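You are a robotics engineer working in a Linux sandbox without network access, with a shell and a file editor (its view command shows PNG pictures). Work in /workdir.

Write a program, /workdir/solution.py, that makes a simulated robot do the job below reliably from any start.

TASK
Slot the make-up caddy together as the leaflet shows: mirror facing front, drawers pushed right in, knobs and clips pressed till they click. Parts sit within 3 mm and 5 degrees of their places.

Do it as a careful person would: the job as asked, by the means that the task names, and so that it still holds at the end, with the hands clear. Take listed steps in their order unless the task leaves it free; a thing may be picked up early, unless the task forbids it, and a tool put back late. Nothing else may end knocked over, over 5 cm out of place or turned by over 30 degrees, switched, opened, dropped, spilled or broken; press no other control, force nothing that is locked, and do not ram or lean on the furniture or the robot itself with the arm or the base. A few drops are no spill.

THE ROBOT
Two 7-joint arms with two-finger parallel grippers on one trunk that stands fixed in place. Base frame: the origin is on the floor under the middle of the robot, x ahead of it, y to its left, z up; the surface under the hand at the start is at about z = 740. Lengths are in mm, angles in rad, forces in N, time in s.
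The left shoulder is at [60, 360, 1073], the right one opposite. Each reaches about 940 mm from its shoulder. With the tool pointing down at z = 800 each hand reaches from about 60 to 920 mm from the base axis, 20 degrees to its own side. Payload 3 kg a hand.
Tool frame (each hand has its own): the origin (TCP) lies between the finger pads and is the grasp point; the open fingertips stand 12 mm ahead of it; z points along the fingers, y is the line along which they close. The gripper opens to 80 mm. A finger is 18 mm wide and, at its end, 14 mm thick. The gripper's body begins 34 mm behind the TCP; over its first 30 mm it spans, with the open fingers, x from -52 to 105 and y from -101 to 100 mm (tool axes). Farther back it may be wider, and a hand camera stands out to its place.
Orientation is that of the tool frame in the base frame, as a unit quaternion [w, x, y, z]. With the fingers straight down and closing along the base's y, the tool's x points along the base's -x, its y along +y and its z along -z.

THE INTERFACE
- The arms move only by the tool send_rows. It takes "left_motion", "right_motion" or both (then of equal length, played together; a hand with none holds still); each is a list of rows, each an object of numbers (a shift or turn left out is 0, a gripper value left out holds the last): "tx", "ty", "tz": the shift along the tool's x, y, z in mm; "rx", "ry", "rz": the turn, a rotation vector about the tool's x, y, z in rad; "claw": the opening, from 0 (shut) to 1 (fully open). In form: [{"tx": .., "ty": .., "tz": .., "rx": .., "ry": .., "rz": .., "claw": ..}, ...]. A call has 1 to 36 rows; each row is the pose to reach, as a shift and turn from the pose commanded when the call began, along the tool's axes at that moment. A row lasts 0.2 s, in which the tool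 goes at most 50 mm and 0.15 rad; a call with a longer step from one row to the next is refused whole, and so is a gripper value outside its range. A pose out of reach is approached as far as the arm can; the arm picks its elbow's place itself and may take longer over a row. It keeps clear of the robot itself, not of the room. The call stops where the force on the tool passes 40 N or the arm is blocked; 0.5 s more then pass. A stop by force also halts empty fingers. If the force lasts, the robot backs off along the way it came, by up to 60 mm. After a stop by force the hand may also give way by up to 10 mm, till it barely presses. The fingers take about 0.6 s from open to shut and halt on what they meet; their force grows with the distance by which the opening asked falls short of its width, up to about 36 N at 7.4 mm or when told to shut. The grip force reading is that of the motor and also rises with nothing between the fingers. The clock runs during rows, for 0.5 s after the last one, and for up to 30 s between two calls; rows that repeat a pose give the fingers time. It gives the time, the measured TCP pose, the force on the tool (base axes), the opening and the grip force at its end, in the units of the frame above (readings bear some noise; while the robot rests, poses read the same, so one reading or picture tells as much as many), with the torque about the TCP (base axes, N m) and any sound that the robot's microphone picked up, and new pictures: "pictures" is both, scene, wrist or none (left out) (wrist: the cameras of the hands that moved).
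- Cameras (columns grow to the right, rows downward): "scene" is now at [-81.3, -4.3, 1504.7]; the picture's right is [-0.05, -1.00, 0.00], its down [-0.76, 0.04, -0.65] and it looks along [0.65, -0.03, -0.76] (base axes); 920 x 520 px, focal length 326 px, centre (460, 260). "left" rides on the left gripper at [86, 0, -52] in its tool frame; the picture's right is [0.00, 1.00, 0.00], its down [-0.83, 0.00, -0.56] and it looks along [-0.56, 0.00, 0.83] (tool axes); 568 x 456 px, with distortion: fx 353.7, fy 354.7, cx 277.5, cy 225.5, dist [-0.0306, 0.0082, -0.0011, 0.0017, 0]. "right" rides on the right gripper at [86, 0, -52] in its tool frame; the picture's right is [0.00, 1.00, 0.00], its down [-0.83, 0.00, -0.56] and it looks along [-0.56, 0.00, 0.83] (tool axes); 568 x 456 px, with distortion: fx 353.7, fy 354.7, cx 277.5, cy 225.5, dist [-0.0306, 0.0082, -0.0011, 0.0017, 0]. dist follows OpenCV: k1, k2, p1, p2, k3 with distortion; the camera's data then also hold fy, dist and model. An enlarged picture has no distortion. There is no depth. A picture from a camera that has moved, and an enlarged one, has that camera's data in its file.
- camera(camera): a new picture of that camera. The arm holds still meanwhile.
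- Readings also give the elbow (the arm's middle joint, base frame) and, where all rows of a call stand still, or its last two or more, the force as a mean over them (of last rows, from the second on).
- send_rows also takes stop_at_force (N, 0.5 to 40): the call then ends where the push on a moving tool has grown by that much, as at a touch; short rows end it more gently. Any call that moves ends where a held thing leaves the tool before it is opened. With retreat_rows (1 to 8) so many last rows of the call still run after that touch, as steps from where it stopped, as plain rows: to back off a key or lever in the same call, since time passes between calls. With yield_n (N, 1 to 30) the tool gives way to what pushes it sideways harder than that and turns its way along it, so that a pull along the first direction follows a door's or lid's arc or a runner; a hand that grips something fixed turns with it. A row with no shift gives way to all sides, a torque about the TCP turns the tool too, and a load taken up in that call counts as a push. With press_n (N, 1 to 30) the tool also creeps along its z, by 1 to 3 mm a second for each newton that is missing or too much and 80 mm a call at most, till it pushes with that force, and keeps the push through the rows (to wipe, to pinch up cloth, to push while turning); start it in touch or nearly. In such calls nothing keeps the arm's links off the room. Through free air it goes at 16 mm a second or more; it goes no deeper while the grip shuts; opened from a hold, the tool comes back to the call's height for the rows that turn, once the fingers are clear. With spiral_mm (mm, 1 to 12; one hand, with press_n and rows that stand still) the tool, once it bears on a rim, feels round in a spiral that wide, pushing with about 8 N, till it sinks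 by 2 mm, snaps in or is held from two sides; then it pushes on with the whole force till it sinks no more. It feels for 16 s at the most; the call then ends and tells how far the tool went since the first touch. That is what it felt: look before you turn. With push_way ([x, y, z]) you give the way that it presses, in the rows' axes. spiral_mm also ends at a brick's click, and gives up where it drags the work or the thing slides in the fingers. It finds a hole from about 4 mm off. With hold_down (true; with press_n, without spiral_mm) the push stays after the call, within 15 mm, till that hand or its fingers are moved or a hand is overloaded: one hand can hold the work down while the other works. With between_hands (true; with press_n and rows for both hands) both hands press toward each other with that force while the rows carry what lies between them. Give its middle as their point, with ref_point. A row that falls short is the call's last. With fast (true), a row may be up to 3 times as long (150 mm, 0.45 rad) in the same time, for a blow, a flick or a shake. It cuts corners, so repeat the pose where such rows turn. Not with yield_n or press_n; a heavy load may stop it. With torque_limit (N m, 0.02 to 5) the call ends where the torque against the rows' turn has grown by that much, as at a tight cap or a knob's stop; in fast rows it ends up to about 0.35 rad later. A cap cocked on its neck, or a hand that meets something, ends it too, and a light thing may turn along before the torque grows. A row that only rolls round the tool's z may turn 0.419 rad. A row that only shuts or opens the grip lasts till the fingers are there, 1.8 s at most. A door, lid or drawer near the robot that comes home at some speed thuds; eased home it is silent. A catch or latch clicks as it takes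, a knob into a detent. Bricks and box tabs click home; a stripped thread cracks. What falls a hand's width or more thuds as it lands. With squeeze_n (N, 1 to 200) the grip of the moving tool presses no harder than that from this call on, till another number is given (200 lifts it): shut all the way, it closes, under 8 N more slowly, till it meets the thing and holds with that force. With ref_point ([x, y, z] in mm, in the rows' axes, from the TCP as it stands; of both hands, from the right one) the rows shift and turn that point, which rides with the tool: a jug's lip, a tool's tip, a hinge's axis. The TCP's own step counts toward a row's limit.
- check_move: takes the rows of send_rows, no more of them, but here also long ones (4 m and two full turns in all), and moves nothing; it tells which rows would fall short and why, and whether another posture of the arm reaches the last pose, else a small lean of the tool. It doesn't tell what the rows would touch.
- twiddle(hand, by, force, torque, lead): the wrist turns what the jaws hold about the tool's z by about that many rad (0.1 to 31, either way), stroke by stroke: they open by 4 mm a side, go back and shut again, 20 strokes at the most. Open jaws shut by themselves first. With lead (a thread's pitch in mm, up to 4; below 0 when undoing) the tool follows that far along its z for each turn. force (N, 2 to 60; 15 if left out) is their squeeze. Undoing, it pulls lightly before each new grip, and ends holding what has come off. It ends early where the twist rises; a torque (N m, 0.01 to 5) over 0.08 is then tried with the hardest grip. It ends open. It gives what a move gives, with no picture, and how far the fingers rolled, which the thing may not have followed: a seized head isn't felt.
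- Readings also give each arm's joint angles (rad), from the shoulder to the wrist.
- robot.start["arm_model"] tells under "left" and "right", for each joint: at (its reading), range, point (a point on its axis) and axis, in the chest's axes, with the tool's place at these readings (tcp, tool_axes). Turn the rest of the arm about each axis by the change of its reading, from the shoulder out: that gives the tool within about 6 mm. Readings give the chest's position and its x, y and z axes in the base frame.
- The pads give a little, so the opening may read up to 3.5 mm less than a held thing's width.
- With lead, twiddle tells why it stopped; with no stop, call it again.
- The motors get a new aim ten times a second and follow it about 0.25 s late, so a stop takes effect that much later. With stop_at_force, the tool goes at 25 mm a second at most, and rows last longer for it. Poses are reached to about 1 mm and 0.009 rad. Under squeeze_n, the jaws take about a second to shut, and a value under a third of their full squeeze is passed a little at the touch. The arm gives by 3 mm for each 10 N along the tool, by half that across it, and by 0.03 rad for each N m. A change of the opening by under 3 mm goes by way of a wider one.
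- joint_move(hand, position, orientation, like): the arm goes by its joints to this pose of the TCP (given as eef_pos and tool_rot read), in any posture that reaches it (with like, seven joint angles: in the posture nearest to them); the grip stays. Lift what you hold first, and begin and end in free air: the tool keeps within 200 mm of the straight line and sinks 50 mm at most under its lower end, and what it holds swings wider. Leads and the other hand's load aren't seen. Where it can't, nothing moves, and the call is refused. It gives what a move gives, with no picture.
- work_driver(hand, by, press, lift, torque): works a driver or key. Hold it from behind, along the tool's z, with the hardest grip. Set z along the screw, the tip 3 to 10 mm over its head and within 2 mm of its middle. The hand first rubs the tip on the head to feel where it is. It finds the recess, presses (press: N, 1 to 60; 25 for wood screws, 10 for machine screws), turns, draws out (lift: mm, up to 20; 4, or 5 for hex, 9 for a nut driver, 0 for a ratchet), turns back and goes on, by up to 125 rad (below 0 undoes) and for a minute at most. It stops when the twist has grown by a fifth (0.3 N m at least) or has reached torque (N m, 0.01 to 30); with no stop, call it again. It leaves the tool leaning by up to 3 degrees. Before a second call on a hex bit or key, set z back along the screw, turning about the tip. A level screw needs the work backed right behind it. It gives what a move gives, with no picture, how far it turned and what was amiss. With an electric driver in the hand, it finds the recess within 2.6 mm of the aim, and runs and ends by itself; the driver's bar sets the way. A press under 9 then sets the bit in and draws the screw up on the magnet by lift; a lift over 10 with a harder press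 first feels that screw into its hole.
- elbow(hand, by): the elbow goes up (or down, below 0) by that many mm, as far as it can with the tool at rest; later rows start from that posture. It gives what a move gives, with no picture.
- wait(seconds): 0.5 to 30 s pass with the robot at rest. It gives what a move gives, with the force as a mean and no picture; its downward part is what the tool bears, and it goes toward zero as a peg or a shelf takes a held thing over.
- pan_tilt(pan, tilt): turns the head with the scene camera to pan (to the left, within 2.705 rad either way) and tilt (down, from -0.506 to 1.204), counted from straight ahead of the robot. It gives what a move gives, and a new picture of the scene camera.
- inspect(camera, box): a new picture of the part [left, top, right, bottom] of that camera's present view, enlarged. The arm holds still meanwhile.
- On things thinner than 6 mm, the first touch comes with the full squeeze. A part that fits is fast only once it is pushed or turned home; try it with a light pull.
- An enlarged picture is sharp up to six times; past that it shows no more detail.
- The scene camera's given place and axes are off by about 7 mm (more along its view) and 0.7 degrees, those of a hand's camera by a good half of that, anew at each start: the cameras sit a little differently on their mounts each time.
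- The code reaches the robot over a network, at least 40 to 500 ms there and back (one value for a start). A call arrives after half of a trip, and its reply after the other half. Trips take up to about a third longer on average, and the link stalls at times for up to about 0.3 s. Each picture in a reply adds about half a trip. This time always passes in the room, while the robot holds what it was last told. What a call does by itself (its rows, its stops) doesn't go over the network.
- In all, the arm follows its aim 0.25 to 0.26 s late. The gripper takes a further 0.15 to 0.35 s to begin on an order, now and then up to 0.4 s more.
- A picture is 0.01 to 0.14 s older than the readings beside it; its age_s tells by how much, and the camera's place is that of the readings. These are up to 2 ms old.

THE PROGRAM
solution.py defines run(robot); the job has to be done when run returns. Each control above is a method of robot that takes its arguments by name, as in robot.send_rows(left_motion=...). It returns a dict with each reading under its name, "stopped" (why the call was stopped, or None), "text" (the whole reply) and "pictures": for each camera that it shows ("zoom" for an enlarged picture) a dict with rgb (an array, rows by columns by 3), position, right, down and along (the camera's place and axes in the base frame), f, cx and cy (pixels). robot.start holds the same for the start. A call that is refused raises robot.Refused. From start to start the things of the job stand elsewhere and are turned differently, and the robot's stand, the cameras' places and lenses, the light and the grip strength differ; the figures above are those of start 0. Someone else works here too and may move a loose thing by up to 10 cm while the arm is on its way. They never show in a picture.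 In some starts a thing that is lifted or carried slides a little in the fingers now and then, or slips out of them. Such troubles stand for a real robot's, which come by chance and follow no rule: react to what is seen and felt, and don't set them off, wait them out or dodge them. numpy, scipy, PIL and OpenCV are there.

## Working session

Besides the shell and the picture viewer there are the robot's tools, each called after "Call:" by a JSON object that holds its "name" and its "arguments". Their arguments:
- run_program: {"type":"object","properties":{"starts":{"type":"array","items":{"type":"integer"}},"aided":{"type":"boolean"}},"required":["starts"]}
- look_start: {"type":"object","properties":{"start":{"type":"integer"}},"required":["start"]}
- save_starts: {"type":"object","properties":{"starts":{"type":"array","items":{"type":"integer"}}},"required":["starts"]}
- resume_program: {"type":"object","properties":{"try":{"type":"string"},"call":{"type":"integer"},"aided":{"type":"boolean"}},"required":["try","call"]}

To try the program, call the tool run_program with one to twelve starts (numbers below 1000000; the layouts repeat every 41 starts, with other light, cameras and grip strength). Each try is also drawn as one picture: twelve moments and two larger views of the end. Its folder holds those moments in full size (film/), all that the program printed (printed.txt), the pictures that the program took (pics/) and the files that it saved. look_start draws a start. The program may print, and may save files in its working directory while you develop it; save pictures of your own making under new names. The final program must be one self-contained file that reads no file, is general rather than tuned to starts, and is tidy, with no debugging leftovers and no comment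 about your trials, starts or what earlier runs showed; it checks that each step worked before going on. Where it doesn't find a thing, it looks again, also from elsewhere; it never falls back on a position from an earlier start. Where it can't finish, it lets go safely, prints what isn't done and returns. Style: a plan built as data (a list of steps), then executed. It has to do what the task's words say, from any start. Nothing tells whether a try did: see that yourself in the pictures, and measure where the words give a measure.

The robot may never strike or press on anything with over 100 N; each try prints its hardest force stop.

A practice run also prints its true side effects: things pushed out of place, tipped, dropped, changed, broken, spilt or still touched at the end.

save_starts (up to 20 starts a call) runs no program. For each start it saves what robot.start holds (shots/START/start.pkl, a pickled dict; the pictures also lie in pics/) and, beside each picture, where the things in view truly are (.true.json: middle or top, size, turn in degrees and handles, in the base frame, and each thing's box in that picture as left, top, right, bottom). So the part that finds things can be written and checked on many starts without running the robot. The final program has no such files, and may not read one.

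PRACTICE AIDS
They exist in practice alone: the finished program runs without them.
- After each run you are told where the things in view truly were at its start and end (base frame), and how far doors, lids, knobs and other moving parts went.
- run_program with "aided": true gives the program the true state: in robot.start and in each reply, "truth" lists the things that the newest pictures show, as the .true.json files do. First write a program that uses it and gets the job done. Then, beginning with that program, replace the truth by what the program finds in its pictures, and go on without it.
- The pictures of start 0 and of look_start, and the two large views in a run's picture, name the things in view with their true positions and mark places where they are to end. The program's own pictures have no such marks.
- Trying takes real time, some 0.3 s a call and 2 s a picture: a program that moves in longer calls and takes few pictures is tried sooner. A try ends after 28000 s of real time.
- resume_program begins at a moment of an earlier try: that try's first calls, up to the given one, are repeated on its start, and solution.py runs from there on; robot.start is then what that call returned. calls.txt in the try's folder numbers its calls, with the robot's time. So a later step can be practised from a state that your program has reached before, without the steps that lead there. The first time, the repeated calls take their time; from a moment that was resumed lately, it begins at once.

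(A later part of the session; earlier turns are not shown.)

Call:
{"name": "run_program", "arguments": {"starts": [30,31,32,33,34,35,36,37,38,39]}}

```text
start 30: the program ran to its end; ended at 2182 s after 1075 calls; force stops 0; side effects: none; picture: runs/040_start30/film.png
truly, at the start (base frame, mm): caddy base middle [538.0, -93.0, 746.0], turned 138.0 degrees; sloping side wall middle [628.0, 238.0, 792.0], turned -90.0 degrees; left post wall middle [628.0, 152.0, 830.0], turned -90.0 degrees; sloping side wall middle [628.0, 196.0, 792.0], turned -90.0 degrees; right post wall middle [628.0, 115.0, 830.0], turned -90.0 degrees; pocket front middle [751.0, 240.0, 772.0], turned 90.0 degrees; pocket divider middle [796.0, 240.0, 782.0], turned 90.0 degrees; pocket front middle [751.0, 144.0, 772.0], turned -90.0 degrees; pocket divider middle [796.0, 144.0, 782.0], turned -90.0 degrees; arched mirror middle [840.0, 192.0, 783.0], turned -90.0 degrees; long back board middle [843.0, -75.0, 788.0], turned -90.0 degrees; drawer shelf middle [776.0, -290.0, 758.0], turned -90.0 degrees; window board middle [774.0, -427.0, 758.0], turned -90.0 degrees; small drawer middle [585.0, -306.0, 759.0], turned -84.0 degrees; small drawer middle [597.0, -449.0, 759.0], turned -80.0 degrees; brush cup middle [800.0, 380.0, 790.0], turned 105.0 degrees
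truly, at the end (base frame, mm): caddy base middle [488.0, -49.0, 746.0], turned 0.0 degrees; sloping side wall middle [375.0, -48.0, 790.0], turned 0.0 degrees; left post wall middle [442.0, -48.0, 828.0], turned 0.0 degrees; sloping side wall middle [602.0, -49.0, 790.0], turned 0.0 degrees; right post wall middle [534.0, -48.0, 828.0], turned 0.0 degrees; pocket front middle [400.0, -94.0, 770.0], turned 180.0 degrees; pocket divider middle [400.0, -48.0, 780.0], turned 180.0 degrees; pocket front middle [576.0, -95.0, 770.0], turned 0.0 degrees; pocket divider middle [576.0, -49.0, 780.0], turned 0.0 degrees; arched mirror middle [489.0, -29.0, 901.0], turned 0.0 degrees; long back board middle [488.0, -1.0, 794.0], turned 0.0 degrees; drawer shelf middle [488.0, -52.0, 798.0], turned 0.0 degrees; window board middle [488.0, -56.0, 843.0], turned 0.0 degrees; small drawer middle [488.0, -54.0, 820.0], turned 0.0 degrees; small drawer middle [488.0, -55.0, 771.0], turned 0.0 degrees; brush cup middle [408.0, -25.0, 802.0], turned 0.0 degrees
right post wall: 0.5 mm and 0.1 degrees from its place
left post wall: the left post wall slipped out of the fingers.
left post wall: 1.2 mm and 0.2 degrees from its place
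right side wall: 0.6 mm and 0.3 degrees from its place
left side wall: the left side wall slipped out of the fingers.
left side wall: 0.6 mm and 0.2 degrees from its place
back board: 0.4 mm and 0.6 degrees from its place
right pocket front: 0.4 mm and 0.8 degrees from its place
left pocket front: 0.6 mm and 0.5 degrees from its place
right divider: 0.5 mm and 0.3 degrees from its place
left divider: 0.6 mm and 0.2 degrees from its place
shelf: 0.8 mm and 0.2 degrees from its place
window board: 0.7 mm and 0.1 degrees from its place
lower drawer: 1.0 mm and 0.4 degrees from its place
shelf: 0.4 mm and 0.2 degrees from its place
upper drawer: 2.4 mm and 1.0 degrees from its place
lower knob: 1.5 mm and 0.1 degrees from its place
upper knob: 0.2 mm and 0.3 degrees from its place
mirror: 1.2 mm and 0.1 degrees from its place
right clip: 0.6 mm and 0.4 degrees from its place
left clip: 0.7 mm and 0.7 degrees from its place
cup: 1.7 mm and 1.4 degrees from its place
cup: 1.5 mm and 1.5 degrees from its place
The caddy is assembled.

start 31: the program ran to its end; ended at 1874 s after 1055 calls; force stops 0; side effects: none; picture: runs/040_start31/film.png
truly, at the start (base frame, mm): caddy base middle [512.0, -94.0, 746.0], turned -16.0 degrees; sloping side wall middle [578.0, 238.0, 792.0], turned -90.0 degrees; left post wall middle [578.0, 152.0, 830.0], turned -90.0 degrees; sloping side wall middle [578.0, 196.0, 792.0], turned -90.0 degrees; right post wall middle [578.0, 115.0, 830.0], turned -90.0 degrees; pocket front middle [701.0, 240.0, 772.0], turned 90.0 degrees; pocket divider middle [746.0, 240.0, 782.0], turned 90.0 degrees; pocket front middle [701.0, 144.0, 772.0], turned -90.0 degrees; pocket divider middle [746.0, 144.0, 782.0],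 turned -90.0 degrees; arched mirror middle [790.0, 192.0, 783.0], turned -90.0 degrees; long back board middle [793.0, -75.0, 788.0], turned -90.0 degrees; drawer shelf middle [732.0, -282.0, 758.0], turned -94.0 degrees; window board middle [724.0, -427.0, 758.0], turned -90.0 degrees; small drawer middle [474.0, -299.0, 759.0], turned -85.0 degrees; small drawer middle [489.0, -444.0, 759.0], turned -92.0 degrees; brush cup middle [440.0, 346.0, 790.0], turned 127.0 degrees
truly, at the end (base frame, mm): caddy base middle [486.0, -54.0, 746.0], turned -1.0 degrees; sloping side wall middle [372.0, -51.0, 790.0], turned -1.0 degrees; left post wall middle [440.0, -53.0, 828.0], turned -1.0 degrees; sloping side wall middle [599.0, -56.0, 790.0], turned -1.0 degrees; right post wall middle [532.0, -55.0, 828.0], turned -1.0 degrees; pocket front middle [398.0, -98.0, 770.0], turned 179.0 degrees; pocket divider middle [399.0, -52.0, 780.0], turned 179.0 degrees; pocket front middle [572.0, -101.0, 770.0], turned -1.0 degrees; pocket divider middle [573.0, -55.0, 780.0], turned -1.0 degrees; arched mirror middle [487.0, -34.0, 901.0], turned -1.0 degrees; long back board middle [487.0, -7.0, 794.0], turned -1.0 degrees; window board middle [486.0, -61.0, 843.0], turned -1.0 degrees; small drawer middle [485.0, -59.0, 820.0], turned -1.0 degrees; small drawer middle [486.0, -60.0, 771.0], turned -1.0 degrees; brush cup middle [406.0, -29.0, 802.0], turned -1.0 degrees; drawer knob middle [484.0, -115.0, 820.0], turned 179.0 degrees
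right post wall: 0.6 mm and 0.0 degrees from its place
left post wall: 0.2 mm and 0.1 degrees from its place
right side wall: 0.3 mm and 0.2 degrees from its place
left side wall: 1.0 mm and 0.2 degrees from its place
back board: 0.2 mm and 0.4 degrees from its place
right pocket front: 0.4 mm and 0.5 degrees from its place
left pocket front: 0.6 mm and 0.2 degrees from its place
right divider: 0.6 mm and 0.1 degrees from its place
left divider: 0.4 mm and 0.1 degrees from its place
shelf: 1.2 mm and 0.2 degrees from its place
window board: 0.5 mm and 0.1 degrees from its place
lower drawer: 0.8 mm and 0.9 degrees from its place
shelf: 1.4 mm and 0.3 degrees from its place
upper drawer: 1.2 mm and 0.9 degrees from its place
lower knob: 0.7 mm and 0.4 degrees from its place
upper knob: 0.4 mm and 0.8 degrees from its place
mirror: 1.4 mm and 0.4 degrees from its place
right clip: 0.7 mm and 1.3 degrees from its place
left clip: 0.2 mm and 1.7 degrees from its place
cup: 1.8 mm and 1.4 degrees from its place
The caddy is assembled.

start 32: the program ran to its end; ended at 1885 s after 1031 calls; force stops 0; side effects: none; picture: runs/040_start32/film.png
truly, at the start (base frame, mm): caddy base middle [548.0, -70.0, 746.0], turned 15.0 degrees; sloping side wall middle [628.0, 238.0, 792.0], turned -90.0 degrees; left post wall middle [628.0, 151.0, 830.0], turned -90.0 degrees; sloping side wall middle [628.0, 196.0, 792.0], turned -90.0 degrees; right post wall middle [628.0, 115.0, 830.0], turned -90.0 degrees; pocket front middle [751.0, 240.0, 772.0], turned 90.0 degrees; pocket divider middle [796.0, 240.0, 782.0], turned 90.0 degrees; pocket front middle [751.0, 144.0, 772.0], turned -90.0 degrees; pocket divider middle [796.0, 144.0, 782.0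], turned -90.0 degrees; arched mirror middle [840.0, 192.0, 783.0], turned -90.0 degrees; long back board middle [843.0, -75.0, 788.0], turned -90.0 degrees; drawer shelf middle [776.0, -290.0, 758.0], turned -90.0 degrees; window board middle [774.0, -427.0, 758.0], turned -90.0 degrees; small drawer middle [617.0, -275.0, 759.0], turned -113.0 degrees; small drawer middle [590.0, -463.0, 759.0], turned -83.0 degrees; brush cup middle [682.0, 312.0, 790.0], turned 156.0 degrees
truly, at the end (base frame, mm): caddy base middle [487.0, -51.0, 746.0], turned 0.0 degrees; sloping side wall middle [374.0, -51.0, 790.0], turned 0.0 degrees; left post wall middle [442.0, -51.0, 828.0], turned 0.0 degrees; sloping side wall middle [601.0, -51.0, 790.0], turned 0.0 degrees; right post wall middle [533.0, -51.0, 828.0], turned 0.0 degrees; pocket front middle [400.0, -97.0, 770.0], turned 180.0 degrees; pocket divider middle [400.0, -51.0, 780.0], turned 180.0 degrees; pocket front middle [575.0, -98.0, 770.0], turned 0.0 degrees; pocket divider middle [575.0, -52.0, 780.0], turned 0.0 degrees; arched mirror middle [488.0, -32.0, 901.0], turned 0.0 degrees; long back board middle [488.0, -4.0, 794.0], turned 0.0 degrees; window board middle [487.0, -58.0, 843.0], turned -180.0 degrees; small drawer middle [487.0, -58.0, 771.0], turned 0.0 degrees; small drawer middle [488.0, -57.0, 820.0], turned 0.0 degrees; brush cup middle [406.0, -28.0, 802.0], turned 0.0 degrees; drawer knob middle [488.0, -112.0, 820.0], turned 180.0 degrees
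right post wall: 1.0 mm and 0.1 degrees from its place
left post wall: 0.5 mm and 0.1 degrees from its place
right side wall: 1.1 mm and 0.2 degrees from its place
left side wall: 0.6 mm and 0.2 degrees from its place
back board: 0.3 mm and 0.2 degrees from its place
right pocket front: 0.5 mm and 1.1 degrees from its place
left pocket front: 1.1 mm and 0.6 degrees from its place
right divider: 0.5 mm and 0.2 degrees from its place
left divider: 0.4 mm and 0.1 degrees from its place
shelf: 0.6 mm and 0.1 degrees from its place
window board: the window board slipped out of the fingers.
window board: 1.2 mm and 0.2 degrees from its place
lower drawer: 0.4 mm and 0.2 degrees from its place
shelf: 0.4 mm and 0.1 degrees from its place
upper drawer: 0.5 mm and 1.1 degrees from its place
lower knob: 1.7 mm and 0.4 degrees from its place
upper knob: 0.9 mm and 0.8 degrees from its place
mirror: 1.0 mm and 0.4 degrees from its place
right clip: 0.6 mm and 1.2 degrees from its place
left clip: 1.1 mm and 0.3 degrees from its place
cup: 0.8 mm and 0.5 degrees from its place
The caddy is assembled.

start 33: the program ran to its end; ended at 3278 s after 1445 calls; force stops 0; side effects: none; picture: runs/040_start33/film.png
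truly, at the start (base frame, mm): caddy base middle [512.0, -75.0, 746.0], turned -30.0 degrees; sloping side wall middle [578.0, 238.0, 792.0], turned -90.0 degrees; left post wall middle [578.0, 152.0, 830.0], turned -90.0 degrees; sloping side wall middle [578.0, 196.0, 792.0], turned -90.0 degrees; right post wall middle [578.0, 115.0, 830.0], turned -90.0 degrees; pocket front middle [701.0, 240.0, 772.0], turned 90.0 degrees; pocket divider middle [746.0, 240.0, 782.0], turned 90.0 degrees; pocket front middle [701.0, 144.0, 772.0], turned -90.0 degrees; pocket divider middle [746.0, 144.0, 782.0], turned -90.0 degrees; arched mirror middle [790.0, 192.0, 783.0], turned -90.0 degrees; long back board middle [793.0, -75.0, 788.0], turned -90.0 degrees; drawer shelf middle [726.0, -290.0, 758.0], turned -90.0 degrees; window board middle [724.0, -427.0, 758.0], turned -90.0 degrees; small drawer middle [496.0, -295.0, 759.0], turned -63.0 degrees; small drawer middle [546.0, -446.0, 759.0], turned -59.0 degrees; brush cup middle [871.0, 161.0, 790.0], turned -75.0 degrees
truly, at the end (base frame, mm): caddy base middle [488.0, -51.0, 746.0], turned -1.0 degrees; sloping side wall middle [375.0, -49.0, 790.0], turned -1.0 degrees; left post wall middle [442.0, -50.0, 828.0], turned -1.0 degrees; sloping side wall middle [601.0, -53.0, 790.0], turned -1.0 degrees; right post wall middle [534.0, -52.0, 828.0], turned -1.0 degrees; pocket front middle [400.0, -96.0, 770.0], turned 179.0 degrees; pocket divider middle [401.0, -50.0, 780.0], turned 179.0 degrees; pocket front middle [575.0, -99.0, 770.0], turned -1.0 degrees; pocket divider middle [576.0, -53.0, 780.0], turned -1.0 degrees; arched mirror middle [489.0, -31.0, 901.0], turned -1.0 degrees; long back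 board middle [489.0, -4.0, 794.0], turned -1.0 degrees; window board middle [488.0, -59.0, 843.0], turned -1.0 degrees; small drawer middle [488.0, -57.0, 771.0], turned -1.0 degrees; small drawer middle [488.0, -57.0, 820.0], turned -1.0 degrees; brush cup middle [875.0, 180.0, 790.0], turned -77.0 degrees; drawer knob middle [488.0, -113.0, 771.0], turned 179.0 degrees
right post wall: 0.3 mm and 0.2 degrees from its place
left post wall: 0.3 mm and 0.0 degrees from its place
right side wall: 0.2 mm and 0.3 degrees from its place
left side wall: 0.2 mm and 0.2 degrees from its place
back board: 0.8 mm and 0.4 degrees from its place
right pocket front: 0.4 mm and 0.7 degrees from its place
left pocket front: 0.4 mm and 0.3 degrees from its place
right divider: 0.5 mm and 0.1 degrees from its place
left divider: 0.4 mm and 0.3 degrees from its place
shelf: 0.5 mm and 0.1 degrees from its place
window board: 0.9 mm and 0.2 degrees from its place
lower drawer: 1.0 mm and 0.1 degrees from its place
shelf: 0.5 mm and 0.2 degrees from its place
upper drawer: 0.5 mm and 2.3 degrees from its place
lower knob: 1.1 mm and 0.7 degrees from its place
upper knob: 1.0 mm and 0.4 degrees from its place
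mirror: 1.5 mm and 0.1 degrees from its place
right clip: 0.6 mm and 1.0 degrees from its place
left clip: 0.9 mm and 0.8 degrees from its place
cup: need at least one array to concatenate.
cup: not found: cup.
cup: need at least one array to concatenate.
cup: not found: cup.
cup: need at least one array to concatenate.
cup: need at least one array to concatenate.
Not done: cup; shelf, between the drawers; look it over.

start 34: the program ran to its end; ended at 1826 s after 1048 calls; force stops 0; side effects: none; picture: runs/040_start34/film.png
truly, at the start (base frame, mm): caddy base middle [558.0, -71.0, 746.0], turned -79.0 degrees; sloping side wall middle [578.0, 238.0, 792.0], turned -90.0 degrees; left post wall middle [578.0, 152.0, 830.0], turned -90.0 degrees; sloping side wall middle [578.0, 196.0, 792.0], turned -90.0 degrees; right post wall middle [578.0, 115.0, 830.0], turned -90.0 degrees; pocket front middle [701.0, 240.0, 772.0], turned 90.0 degrees; pocket divider middle [746.0, 240.0, 782.0], turned 90.0 degrees; pocket front middle [701.0, 144.0, 772.0], turned -90.0 degrees; pocket divider middle [746.0, 144.0, 782.0], turned -90.0 degrees; arched mirror middle [790.0, 192.0, 783.0], turned -90.0 degrees; long back board middle [793.0, -75.0, 788.0], turned -90.0 degrees; drawer shelf middle [726.0, -290.0, 758.0], turned -90.0 degrees; window board middle [724.0, -427.0, 758.0], turned -90.0 degrees; small drawer middle [580.0, -292.0, 759.0], turned -107.0 degrees; small drawer middle [531.0, -456.0, 759.0], turned -65.0 degrees; brush cup middle [386.0, 353.0, 790.0], turned -60.0 degrees
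truly, at the end (base frame, mm): caddy base middle [488.0, -48.0, 746.0], turned -1.0 degrees; sloping side wall middle [374.0, -46.0, 790.0], turned -1.0 degrees; left post wall middle [442.0, -48.0, 828.0], turned -1.0 degrees; sloping side wall middle [601.0, -50.0, 790.0], turned -1.0 degrees; right post wall middle [534.0, -49.0, 828.0], turned -1.0 degrees; pocket front middle [399.0, -93.0, 770.0], turned 179.0 degrees; pocket divider middle [400.0, -47.0, 780.0], turned 179.0 degrees; pocket front middle [574.0, -96.0, 770.0], turned -1.0 degrees; pocket divider middle [575.0, -50.0, 780.0], turned -1.0 degrees; arched mirror middle [489.0, -29.0, 901.0], turned -1.0 degrees; long back board middle [489.0, -1.0, 794.0], turned -1.0 degrees; window board middle [488.0, -56.0, 843.0], turned -1.0 degrees; small drawer middle [488.0, -55.0, 771.0], turned -1.0 degrees; small drawer middle [488.0, -54.0, 820.0], turned -1.0 degrees; brush cup middle [408.0, -24.0, 802.0], turned 180.0 degrees; drawer knob middle [487.0, -110.0, 771.0], turned 179.0 degrees
right post wall: 0.7 mm and 0.2 degrees from its place
left post wall: 0.3 mm and 0.2 degrees from its place
right side wall: 0.4 mm and 0.1 degrees from its place
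left side wall: 0.6 mm and 0.3 degrees from its place
back board: 1.2 mm and 0.1 degrees from its place
right pocket front: 0.3 mm and 0.5 degrees from its place
left pocket front: 0.7 mm and 0.5 degrees from its place
right divider: 1.2 mm and 1.0 degrees from its place
left divider: 0.6 mm and 0.3 degrees from its place
shelf: 0.8 mm and 0.2 degrees from its place
window board: 0.6 mm and 0.0 degrees from its place
lower drawer: 0.5 mm and 0.4 degrees from its place
shelf: 0.6 mm and 0.2 degrees from its place
upper drawer: 2.1 mm and 1.6 degrees from its place
lower knob: 1.0 mm and 0.2 degrees from its place
upper knob: 0.8 mm and 0.3 degrees from its place
mirror: 1.2 mm and 0.4 degrees from its place
right clip: 0.3 mm and 1.4 degrees from its place
left clip: 1.0 mm and 1.3 degrees from its place
cup: 1.7 mm and 1.5 degrees from its place
The caddy is assembled.

start 35: the program ran to its end; ended at 1939 s after 1150 calls; force stops 0; side effects: none; picture: runs/040_start35/film.png
truly, at the start (base frame, mm): caddy base middle [567.0, -73.0, 746.0], turned 125.0 degrees; sloping side wall middle [628.0, 238.0, 792.0], turned -90.0 degrees; left post wall middle [628.0, 152.0, 830.0], turned -90.0 degrees; sloping side wall middle [628.0, 196.0, 792.0], turned -90.0 degrees; right post wall middle [628.0, 115.0, 830.0], turned -90.0 degrees; pocket front middle [751.0, 240.0, 772.0], turned 90.0 degrees; pocket divider middle [796.0, 240.0, 782.0], turned 90.0 degrees; pocket front middle [751.0, 144.0, 772.0], turned -90.0 degrees; pocket divider middle [796.0, 144.0, 782.0], turned -90.0 degrees; arched mirror middle [840.0, 192.0, 783.0], turned -90.0 degrees; long back board middle [843.0, -75.0, 788.0], turned -90.0 degrees; drawer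 shelf middle [776.0, -290.0, 758.0], turned -90.0 degrees; window board middle [774.0, -427.0, 758.0], turned -90.0 degrees; small drawer middle [556.0, -287.0, 759.0], turned -81.0 degrees; small drawer middle [644.0, -456.0, 759.0], turned -103.0 degrees; brush cup middle [559.0, 311.0, 790.0], turned 173.0 degrees
truly, at the end (base frame, mm): caddy base middle [489.0, -45.0, 746.0], turned 0.0 degrees; sloping side wall middle [376.0, -46.0, 790.0], turned 0.0 degrees; left post wall middle [443.0, -46.0, 828.0], turned 0.0 degrees; sloping side wall middle [603.0, -45.0, 790.0], turned 0.0 degrees; right post wall middle [535.0, -45.0, 828.0], turned 0.0 degrees; pocket front middle [402.0, -92.0, 770.0], turned 180.0 degrees; pocket divider middle [402.0, -46.0, 780.0], turned 180.0 degrees; pocket front middle [577.0, -91.0, 770.0], turned 0.0 degrees; pocket divider middle [577.0, -45.0, 780.0], turned 0.0 degrees; arched mirror middle [490.0, -26.0, 901.0], turned 0.0 degrees; long back board middle [489.0, 2.0, 794.0], turned 0.0 degrees; window board middle [489.0, -53.0, 843.0], turned 1.0 degrees; small drawer middle [490.0, -51.0, 820.0], turned 0.0 degrees; small drawer middle [489.0, -52.0, 771.0], turned 0.0 degrees; brush cup middle [409.0, -23.0, 802.0], turned 0.0 degrees; drawer knob middle [490.0, -107.0, 820.0], turned -180.0 degrees
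right post wall: 0.8 mm and 0.2 degrees from its place
left post wall: 0.8 mm and 0.2 degrees from its place
right side wall: 1.1 mm and 0.4 degrees from its place
left side wall: 0.2 mm and 0.1 degrees from its place
back board: 1.6 mm and 0.2 degrees from its place
right pocket front: 0.3 mm and 0.7 degrees from its place
left pocket front: 0.4 mm and 0.7 degrees from its place
right divider: 0.2 mm and 0.2 degrees from its place
left divider: 0.4 mm and 0.1 degrees from its place
shelf: 0.2 mm and 0.2 degrees from its place
window board: 0.8 mm and 0.3 degrees from its place
lower drawer: 1.2 mm and 1.2 degrees from its place
shelf: 0.2 mm and 0.3 degrees from its place
upper drawer: 0.3 mm and 0.5 degrees from its place
lower knob: 0.9 mm and 0.2 degrees from its place
upper knob: 0.9 mm and 1.4 degrees from its place
mirror: 1.9 mm and 0.5 degrees from its place
right clip: 1.1 mm and 0.9 degrees from its place
left clip: 0.5 mm and 1.8 degrees from its place
cup: 1.5 mm and 1.2 degrees from its place
The caddy is assembled.

start 36: the program ran to its end; ended at 1687 s after 952 calls; force stops 0; side effects: none; picture: runs/040_start36/film.png
truly, at the start (base frame, mm): caddy base middle [487.0, -135.0, 746.0], turned -4.0 degrees; sloping side wall middle [578.0, 138.0, 792.0], turned -90.0 degrees; left post wall middle [578.0, 52.0, 830.0], turned -90.0 degrees; sloping side wall middle [578.0, 96.0, 792.0], turned -90.0 degrees; right post wall middle [578.0, 15.0, 830.0], turned -90.0 degrees; pocket front middle [701.0, 140.0, 772.0], turned 90.0 degrees; pocket divider middle [746.0, 140.0, 782.0], turned 90.0 degrees; pocket front middle [701.0, 44.0, 772.0], turned -90.0 degrees; pocket divider middle [746.0, 44.0, 782.0], turned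 -90.0 degrees; arched mirror middle [790.0, 92.0, 783.0], turned -90.0 degrees; long back board middle [793.0, -175.0, 788.0], turned -90.0 degrees; drawer shelf middle [726.0, -390.0, 758.0], turned -90.0 degrees; window board middle [724.0, -527.0, 758.0], turned -90.0 degrees; small drawer middle [515.0, -372.0, 759.0], turned -109.0 degrees; small drawer middle [505.0, -563.0, 759.0], turned -85.0 degrees; brush cup middle [537.0, 191.0, 790.0], turned -177.0 degrees
truly, at the end (base frame, mm): caddy base middle [488.0, -86.0, 746.0], turned 0.0 degrees; sloping side wall middle [374.0, -87.0, 790.0], turned 0.0 degrees; left post wall middle [442.0, -87.0, 828.0], turned 0.0 degrees; sloping side wall middle [601.0, -85.0, 790.0], turned 0.0 degrees; right post wall middle [534.0, -86.0, 828.0], turned 1.0 degrees; pocket front middle [401.0, -133.0, 770.0], turned -179.0 degrees; pocket divider middle [401.0, -87.0, 780.0], turned -179.0 degrees; pocket front middle [576.0, -132.0, 770.0], turned 1.0 degrees; pocket divider middle [576.0, -86.0, 780.0], turned 0.0 degrees; arched mirror middle [488.0, -67.0, 901.0], turned 0.0 degrees; long back board middle [488.0, -39.0, 794.0], turned 1.0 degrees; window board middle [488.0, -94.0, 843.0], turned 1.0 degrees; small drawer middle [489.0, -93.0, 820.0], turned 1.0 degrees; small drawer middle [488.0, -92.0, 771.0], turned 0.0 degrees; brush cup middle [406.0, -63.0, 802.0], turned 0.0 degrees; drawer knob middle [489.0, -148.0, 820.0], turned -179.0 degrees
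right post wall: 0.6 mm and 0.2 degrees from its place
left post wall: 0.3 mm and 0.4 degrees from its place
right side wall: 0.9 mm and 0.4 degrees from its place
left side wall: 0.7 mm and 0.2 degrees from its place
back board: 0.8 mm and 0.3 degrees from its place
right pocket front: 0.2 mm and 0.5 degrees from its place
left pocket front: 0.8 mm and 0.9 degrees from its place
right divider: 0.4 mm and 0.2 degrees from its place
left divider: 0.2 mm and 0.2 degrees from its place
shelf: 0.3 mm and 0.3 degrees from its place
window board: 0.8 mm and 0.2 degrees from its place
lower drawer: 0.8 mm and 0.2 degrees from its place
shelf: 1.1 mm and 0.6 degrees from its place
upper drawer: 1.4 mm and 2.1 degrees from its place
lower knob: 0.6 mm and 0.6 degrees from its place
upper knob: 1.3 mm and 0.4 degrees from its place
mirror: 1.7 mm and 0.5 degrees from its place
right clip: 1.0 mm and 1.4 degrees from its place
left clip: 0.9 mm and 0.8 degrees from its place
cup: 1.5 mm and 0.6 degrees from its place
The caddy is assembled.

start 37: the program ran to its end; ended at 1674 s after 942 calls; force stops 0; side effects: none; picture: runs/040_start37/film.png
truly, at the start (base frame, mm): caddy base middle [573.0, -134.0, 746.0], turned 93.0 degrees; sloping side wall middle [578.0, 138.0, 792.0], turned -90.0 degrees; left post wall middle [578.0, 52.0, 830.0], turned -90.0 degrees; sloping side wall middle [578.0, 96.0, 792.0], turned -90.0 degrees; right post wall middle [578.0, 15.0, 830.0], turned -90.0 degrees; pocket front middle [701.0, 140.0, 772.0], turned 90.0 degrees; pocket divider middle [746.0, 140.0, 782.0], turned 90.0 degrees; pocket front middle [701.0, 44.0, 772.0], turned -90.0 degrees; pocket divider middle [746.0, 44.0, 782.0], turned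 -90.0 degrees; arched mirror middle [790.0, 92.0, 783.0], turned -90.0 degrees; long back board middle [793.0, -175.0, 788.0], turned -90.0 degrees; drawer shelf middle [726.0, -390.0, 758.0], turned -90.0 degrees; window board middle [724.0, -527.0, 758.0], turned -90.0 degrees; small drawer middle [536.0, -334.0, 759.0], turned -91.0 degrees; small drawer middle [532.0, -495.0, 759.0], turned -123.0 degrees; brush cup middle [603.0, 278.0, 790.0], turned -169.0 degrees
truly, at the end (base frame, mm): caddy base middle [487.0, -83.0, 746.0], turned 1.0 degrees; sloping side wall middle [374.0, -86.0, 790.0], turned 1.0 degrees; left post wall middle [441.0, -84.0, 828.0], turned 1.0 degrees; sloping side wall middle [601.0, -82.0, 790.0], turned 1.0 degrees; right post wall middle [533.0, -83.0, 828.0], turned 1.0 degrees; pocket front middle [400.0, -131.0, 770.0], turned -179.0 degrees; pocket divider middle [399.0, -85.0, 780.0], turned -179.0 degrees; pocket front middle [575.0, -128.0, 770.0], turned 1.0 degrees; pocket divider middle [575.0, -82.0, 780.0], turned 1.0 degrees; arched mirror middle [487.0, -64.0, 901.0], turned 1.0 degrees; long back board middle [486.0, -36.0, 794.0], turned 1.0 degrees; drawer shelf middle [487.0, -87.0, 798.0], turned 1.0 degrees; window board middle [487.0, -91.0, 843.0], turned 1.0 degrees; small drawer middle [487.0, -89.0, 820.0], turned 1.0 degrees; small drawer middle [487.0, -89.0, 771.0], turned 1.0 degrees; brush cup middle [406.0, -62.0, 802.0], turned 1.0 degrees
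right post wall: 0.6 mm and 0.2 degrees from its place
left post wall: 0.5 mm and 0.2 degrees from its place
right side wall: 0.4 mm and 0.1 degrees from its place
left side wall: 0.3 mm and 0.4 degrees from its place
back board: 0.4 mm and 0.2 degrees from its place
right pocket front: 0.3 mm and 0.8 degrees from its place
left pocket front: 0.2 mm and 0.8 degrees from its place
right divider: 0.4 mm and 0.3 degrees from its place
left divider: 0.4 mm and 0.2 degrees from its place
shelf: 0.9 mm and 0.2 degrees from its place
window board: 0.4 mm and 0.2 degrees from its place
lower drawer: 1.2 mm and 0.4 degrees from its place
shelf: 0.6 mm and 0.2 degrees from its place
upper drawer: 1.1 mm and 0.6 degrees from its place
lower knob: 1.1 mm and 0.3 degrees from its place
upper knob: 1.0 mm and 0.9 degrees from its place
mirror: 1.1 mm and 0.5 degrees from its place
right clip: 0.5 mm and 1.1 degrees from its place
left clip: 1.2 mm and 2.1 degrees from its place
cup: 0.7 mm and 0.5 degrees from its place
The caddy is assembled.

start 38: the program ran to its end; ended at 1664 s after 936 calls; force stops 0; side effects: none; picture: runs/040_start38/film.png
truly, at the start (base frame, mm): caddy base middle [504.0, -118.0, 746.0], turned -103.0 degrees; sloping side wall middle [578.0, 188.0, 792.0], turned -90.0 degrees; left post wall middle [578.0, 102.0, 830.0], turned -90.0 degrees; sloping side wall middle [578.0, 146.0, 792.0], turned -90.0 degrees; right post wall middle [578.0, 65.0, 830.0], turned -90.0 degrees; pocket front middle [701.0, 190.0, 772.0], turned 90.0 degrees; pocket divider middle [746.0, 190.0, 782.0], turned 90.0 degrees; pocket front middle [701.0, 94.0, 772.0], turned -90.0 degrees; pocket divider middle [746.0, 94.0, 782.0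], turned -90.0 degrees; arched mirror middle [790.0, 142.0, 783.0], turned -90.0 degrees; long back board middle [793.0, -125.0, 788.0], turned -90.0 degrees; drawer shelf middle [726.0, -340.0, 758.0], turned -90.0 degrees; window board middle [724.0, -477.0, 758.0], turned -90.0 degrees; small drawer middle [490.0, -325.0, 759.0], turned -98.0 degrees; small drawer middle [466.0, -469.0, 759.0], turned -120.0 degrees; brush cup middle [536.0, 336.0, 790.0], turned 171.0 degrees
truly, at the end (base frame, mm): caddy base middle [488.0, -50.0, 746.0], turned 0.0 degrees; sloping side wall middle [374.0, -50.0, 790.0], turned 0.0 degrees; left post wall middle [442.0, -50.0, 828.0], turned 0.0 degrees; sloping side wall middle [601.0, -49.0, 790.0], turned 0.0 degrees; right post wall middle [534.0, -49.0, 828.0], turned 0.0 degrees; pocket front middle [400.0, -96.0, 770.0], turned 180.0 degrees; pocket divider middle [400.0, -50.0, 780.0], turned 180.0 degrees; pocket front middle [575.0, -95.0, 770.0], turned 0.0 degrees; pocket divider middle [575.0, -49.0, 780.0], turned 0.0 degrees; arched mirror middle [488.0, -30.0, 901.0], turned 0.0 degrees; long back board middle [488.0, -2.0, 794.0], turned 0.0 degrees; window board middle [488.0, -57.0, 843.0], turned 0.0 degrees; small drawer middle [488.0, -56.0, 771.0], turned 0.0 degrees; small drawer middle [488.0, -55.0, 820.0], turned 0.0 degrees; brush cup middle [407.0, -27.0, 802.0], turned 0.0 degrees; drawer knob middle [488.0, -111.0, 771.0], turned -180.0 degrees
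right post wall: 1.1 mm and 0.2 degrees from its place
left post wall: 0.3 mm and 0.1 degrees from its place
right side wall: 0.5 mm and 0.1 degrees from its place
left side wall: 0.7 mm and 0.2 degrees from its place
back board: 0.7 mm and 0.8 degrees from its place
right pocket front: 0.4 mm and 0.6 degrees from its place
left pocket front: 1.1 mm and 0.5 degrees from its place
right divider: 0.4 mm and 0.3 degrees from its place
left divider: 0.5 mm and 0.1 degrees from its place
shelf: 0.4 mm and 0.1 degrees from its place
window board: 0.9 mm and 0.2 degrees from its place
lower drawer: 0.8 mm and 0.5 degrees from its place
shelf: 0.6 mm and 0.3 degrees from its place
upper drawer: 1.2 mm and 0.5 degrees from its place
lower knob: 0.7 mm and 0.1 degrees from its place
upper knob: 1.0 mm and 4.7 degrees from its place
mirror: 0.6 mm and 0.2 degrees from its place
right clip: 0.3 mm and 1.1 degrees from its place
left clip: 1.1 mm and 1.1 degrees from its place
cup: 0.7 mm and 0.5 degrees from its place
The caddy is assembled.

start 39: the program ran to its end; ended at 2227 s after 1154 calls; force stops 0; side effects: none; picture: runs/040_start39/film.png
truly, at the start (base frame, mm): caddy base middle [438.0, -90.0, 746.0], turned 140.0 degrees; sloping side wall middle [578.0, 238.0, 792.0], turned -90.0 degrees; left post wall middle [578.0, 152.0, 830.0], turned -90.0 degrees; sloping side wall middle [578.0, 196.0, 792.0], turned -90.0 degrees; right post wall middle [578.0, 115.0, 830.0], turned -90.0 degrees; pocket front middle [701.0, 240.0, 772.0], turned 90.0 degrees; pocket divider middle [746.0, 240.0, 782.0], turned 90.0 degrees; pocket front middle [701.0, 144.0, 772.0], turned -90.0 degrees; pocket divider middle [746.0, 144.0, 782.0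], turned -90.0 degrees; arched mirror middle [790.0, 192.0, 783.0], turned -90.0 degrees; long back board middle [793.0, -75.0, 788.0], turned -90.0 degrees; drawer shelf middle [726.0, -290.0, 758.0], turned -90.0 degrees; window board middle [727.0, -427.0, 758.0], turned -90.0 degrees; small drawer middle [589.0, -303.0, 759.0], turned -85.0 degrees; small drawer middle [522.0, -453.0, 759.0], turned -83.0 degrees; brush cup middle [687.0, 322.0, 790.0], turned -34.0 degrees
truly, at the end (base frame, mm): caddy base middle [486.0, -49.0, 746.0], turned 0.0 degrees; sloping side wall middle [373.0, -49.0, 790.0], turned 0.0 degrees; left post wall middle [441.0, -48.0, 828.0], turned 0.0 degrees; sloping side wall middle [600.0, -49.0, 790.0], turned 0.0 degrees; right post wall middle [532.0, -49.0, 828.0], turned 0.0 degrees; pocket front middle [399.0, -95.0, 770.0], turned 180.0 degrees; pocket divider middle [399.0, -49.0, 780.0], turned 180.0 degrees; pocket front middle [574.0, -94.0, 770.0], turned 0.0 degrees; pocket divider middle [574.0, -48.0, 780.0], turned 0.0 degrees; arched mirror middle [487.0, -29.0, 901.0], turned 0.0 degrees; long back board middle [486.0, -2.0, 794.0], turned 0.0 degrees; window board middle [486.0, -56.0, 843.0], turned 0.0 degrees; small drawer middle [487.0, -54.0, 820.0], turned 0.0 degrees; small drawer middle [486.0, -55.0, 771.0], turned 0.0 degrees; brush cup middle [406.0, -26.0, 802.0], turned 180.0 degrees; drawer knob middle [487.0, -110.0, 820.0], turned 180.0 degrees
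right post wall: 0.4 mm and 0.0 degrees from its place
left post wall: 0.8 mm and 0.3 degrees from its place
right side wall: 0.5 mm and 0.2 degrees from its place
left side wall: the left side wall slipped out of the fingers.
left side wall: the left side wall slipped out of the fingers.
left side wall: there is no room to grip the right clip.
left side wall: 0.4 mm and 0.4 degrees from its place
back board: 0.6 mm and 0.2 degrees from its place
right pocket front: 0.3 mm and 0.7 degrees from its place
left pocket front: 0.7 mm and 0.4 degrees from its place
right divider: 0.7 mm and 0.2 degrees from its place
left divider: 0.8 mm and 0.1 degrees from its place
shelf: 0.4 mm and 0.2 degrees from its place
window board: 0.8 mm and 0.2 degrees from its place
lower drawer: 1.0 mm and 0.3 degrees from its place
shelf: 0.6 mm and 0.4 degrees from its place
upper drawer: 0.8 mm and 1.2 degrees from its place
lower knob: 1.5 mm and 0.5 degrees from its place
upper knob: 1.0 mm and 0.2 degrees from its place
mirror: 1.0 mm and 0.2 degrees from its place
right clip: 0.2 mm and 1.3 degrees from its place
left clip: 0.7 mm and 1.6 degrees from its place
cup: 0.5 mm and 0.4 degrees from its place
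The caddy is assembled.
```

View /workdir/runs/040_start33/film.png

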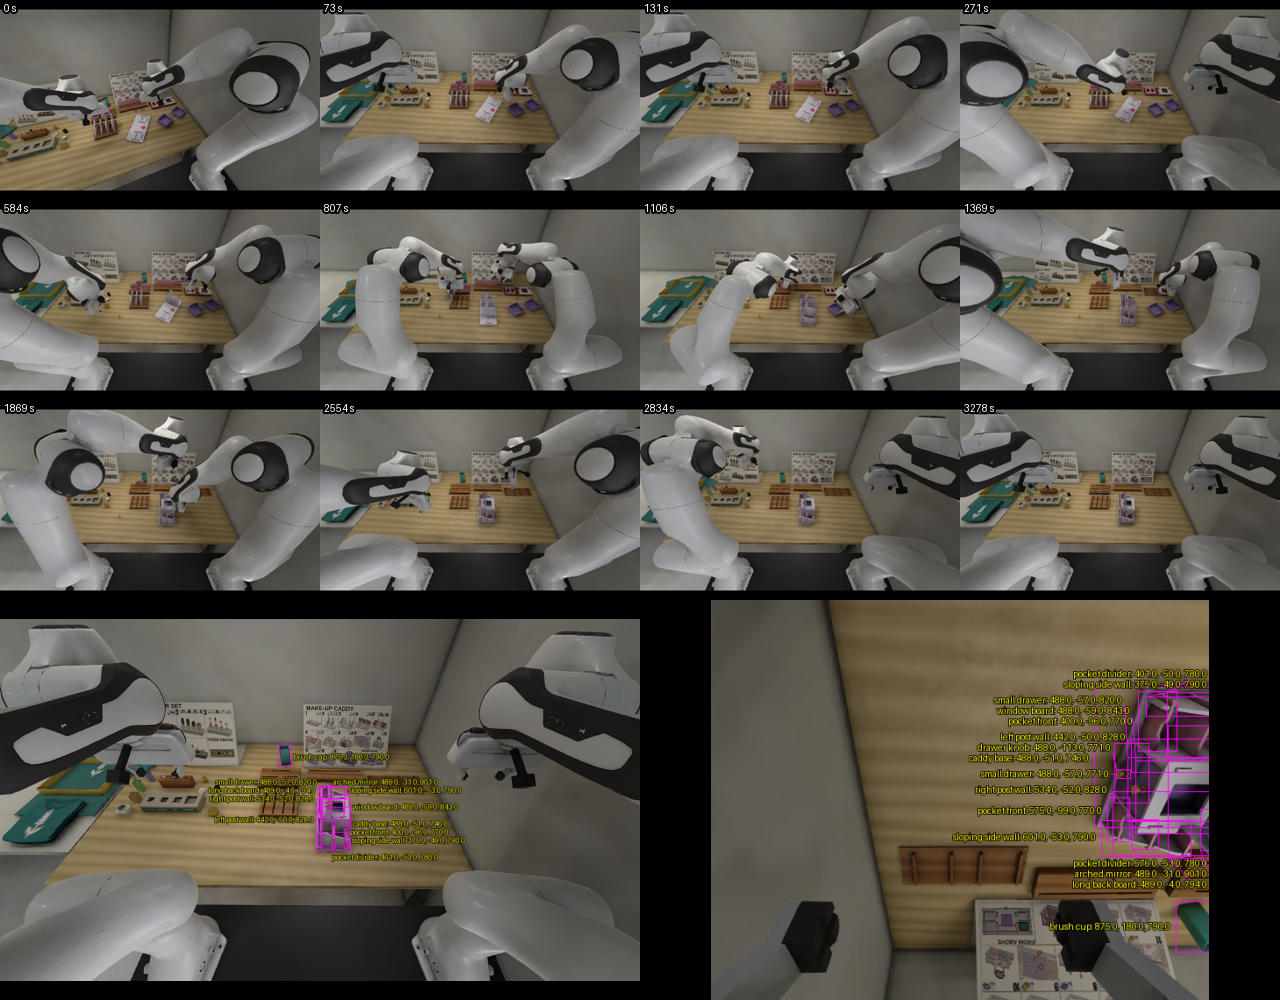

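```bash
cd /workdir && grep -n "concatenate\|vstack\|np.stack\|hstack" solution.py; ls runs/040_start33/pics | wc -l; ls runs/040_start33; sed -n 900,1010p runs/040_start33/calls.txt | cut -c1-150
```

```text
83:    return np.concatenate([pose[..., :3, 3], turn], axis=-1)
122:    return np.vstack([points + margin * step for step in np.r_[np.eye(3), -np.eye(3)]])
220:        rim = np.vstack([np.vstack([a, spaced(a, b, step)]) for a, b, _, _ in self.outline.sides()])
221:        grid = np.stack(np.meshgrid(*[spaced([a], [b], step)[:, 0] for a, b in
226:        return np.vstack([np.c_[xy, np.full(len(xy), z)] for xy, z in layers])
235:        self.outline = Outline(np.vstack([self.profile, self.profile[::-1] * [-1, 1]]))
240:        return self.outline.distance(np.stack([np.hypot(local[..., 0], local[..., 1]), local[..., 2]], -1))
256:        rz = np.vstack([self.profile] + [spaced(a, b, step) for a, b in zip(self.profile, self.profile[1:])])
257:        return np.vstack([np.c_[rz[:, :1] * [np.cos(a), np.sin(a)], rz[:, 1]] for a in np.arange(12) * np.pi / 6])
306:        corners = np.vstack([place(s.pose, list(itertools.product(*zip(s.low, s.high)))) for s in solids])
312:            self.skin = np.vstack([place(s.pose, s.skin(step)) for s in solids])
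320:            self.edges = np.vstack(tables)
547:        rays = np.concatenate([flat, np.ones_like(flat[..., :1])], -1) @ self.pose[:3, :3].T
564:            self.edge_maps[colour] = np.stack([
603:        found = np.vstack(found)
611:        seen = self.unhidden(np.vstack(points), scene)
612:        return np.vstack(points)[seen], kinds[seen]
670:        steps = np.vstack([best, best[dice.integers(len(best), size=tries)] + dice.normal(size=(tries, 6)) * spread])
706:        jacobian, offset, clear, owner = (np.concatenate(part) for part in zip(*rows))
748:    points = thinned(place(inv(bodies[0].pose), np.vstack([body.points for body in bodies])), 240)
749:    kinds = thinned(np.concatenate([[list(TINTS).index(b.shape.colour)] * len(b.points) for b in bodies]), 240)
754:    return np.concatenate(scores)
788:        grid = np.stack(np.meshgrid(*[np.arange(1, size + 1, 3) for size in view.size]), -1)
853:        return np.concatenate([score_some(poses[k:k + 1000], tolerance) for k in range(0, len(poses), 1000)])
958:        return pose @ self.tool, np.stack(points, 1), np.stack(axes, 1)
970:            jacobian = np.concatenate([np.cross(axes, tool[:, None, :3, 3] - points) / 300, axes], 2)
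1004:        return tuple(np.stack(results, 1) for results in zip(*stages))
1014:        return np.stack([centre for centre, _ in balls], 1), np.array([radius for _, radius in balls])
1135:        result = room_for(np.vstack(skin)[::5 if within > 15 else 1], poses, obstacles, within)
1490:        view = bench.head_picture(padded(np.vstack([body.points for body in group]), 25))
1548:    views = [bench.look(hand, np.vstack([body.points for body in bench.riders(bench[name])]), distances=(330,))
1606:    poses = np.concatenate([taking, using], 1)
1608:    joints, awkward = (np.concatenate(results, 1) for results in zip(*map(hand.arm.follow, legs)))
1937:        steps = np.vstack([np.linspace(a, b, int(n / 12) + 2)[1:] for a, b, n in zip(corners, corners[1:], lengths)])
2387:    points = padded(np.vstack([part.points, bench['base'].points]), 8)
2465:    watched = np.vstack([place(target @ job.pose(offset), thinned(part.shape.skin, count))
2615:    views = bench.look_round(np.vstack([body.points for body in bench.riders(bench['base'])]), 10, 340)
750
calls.txt
film
film.png
pics
printed.txt
solution.py
900 2023.5 s joint_move
901 2026.1 s joint_move
902 2026.7 s inspect
903 2027.5 s inspect
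904 2028.1 s inspect
905 2032.1 s send_rows
906 2032.6 s inspect
907 2033.3 s inspect
908 2034.1 s inspect
909 2036.8 s send_rows
910 2038.2 s send_rows
911 2039.7 s send_rows
912 2041.1 s send_rows
913 2044.5 s send_rows
914 2046.5 s send_rows
915 2048.5 s send_rows
916 2050.7 s send_rows
917 2052.6 s send_rows
918 2054.7 s send_rows
919 2057.6 s joint_move
920 2058.1 s inspect
921 2058.8 s inspect
922 2059.6 s inspect
923 2063.0 s joint_move
924 2065.4 s joint_move
925 2067.7 s joint_move
926 2069.8 s joint_move
927 2071.5 s send_rows
928 2071.9 s inspect
929 2073.6 s send_rows
930 2075.8 s send_rows
931 2078.2 s send_rows
932 2079.8 s send_rows
933 2082.4 s send_rows
934 2085.6 s joint_move
935 2088.1 s joint_move
936 2090.4 s joint_move
937 2093.5 s joint_move
938 2096.2 s joint_move
939 2096.8 s inspect
940 2097.5 s inspect
941 2098.1 s inspect
942 2102.3 s send_rows
943 2102.8 s inspect
944 2103.5 s inspect
945 2104.3 s inspect
946 2106.9 s send_rows
947 2108.3 s send_rows
948 2111.6 s send_rows
949 2113.7 s send_rows
950 2115.2 s send_rows
951 2117.4 s send_rows
952 2119.2 s send_rows
953 2121.2 s send_rows
954 2124.0 s joint_move
955 2126.3 s joint_move
956 2126.8 s inspect
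957 2127.5 s inspect
958 2128.2 s inspect
959 2134.7 s send_rows
960 2137.2 s joint_move
961 2139.1 s send_rows
962 2141.6 s joint_move
963 2144.0 s joint_move
964 2146.0 s send_rows
965 2148.0 s send_rows
966 2152.2 s send_rows
967 2158.3 s send_rows
968 2160.0 s send_rows
969 2161.8 s send_rows
970 2164.3 s joint_move
971 2166.8 s joint_move
972 2167.2 s inspect
973 2170.5 s joint_move
974 2172.9 s joint_move
975 2175.1 s joint_move
976 2177.1 s send_rows
977 2177.6 s inspect
978 2179.5 s send_rows
979 2182.6 s joint_move
980 2185.6 s joint_move
981 2187.2 s send_rows
982 2187.7 s inspect
983 2190.4 s joint_move
984 2192.8 s joint_move
985 2193.4 s inspect
986 2198.5 s joint_move
987 2199.0 s inspect
988 2201.9 s joint_move
989 2204.6 s joint_move
990 2205.1 s inspect
991 2207.2 s send_rows
992 2210.2 s joint_move
993 2213.1 s joint_move
994 2215.9 s joint_move
995 2216.3 s inspect
996 2219.6 s send_rows
997 2222.2 s joint_move
998 2224.6 s joint_move
999 2227.0 s joint_move
1000 2229.5 s send_rows
1001 2232.4 s joint_move
1002 2234.2 s joint_move
1003 2238.9 s send_rows
1004 2239.5 s inspect
1005 2242.5 s joint_move
1006 2242.9 s inspect
1007 2246.7 s joint_move
1008 2249.1 s joint_move
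1009 2249.6 s inspect
1010 2252.6 s joint_move
```

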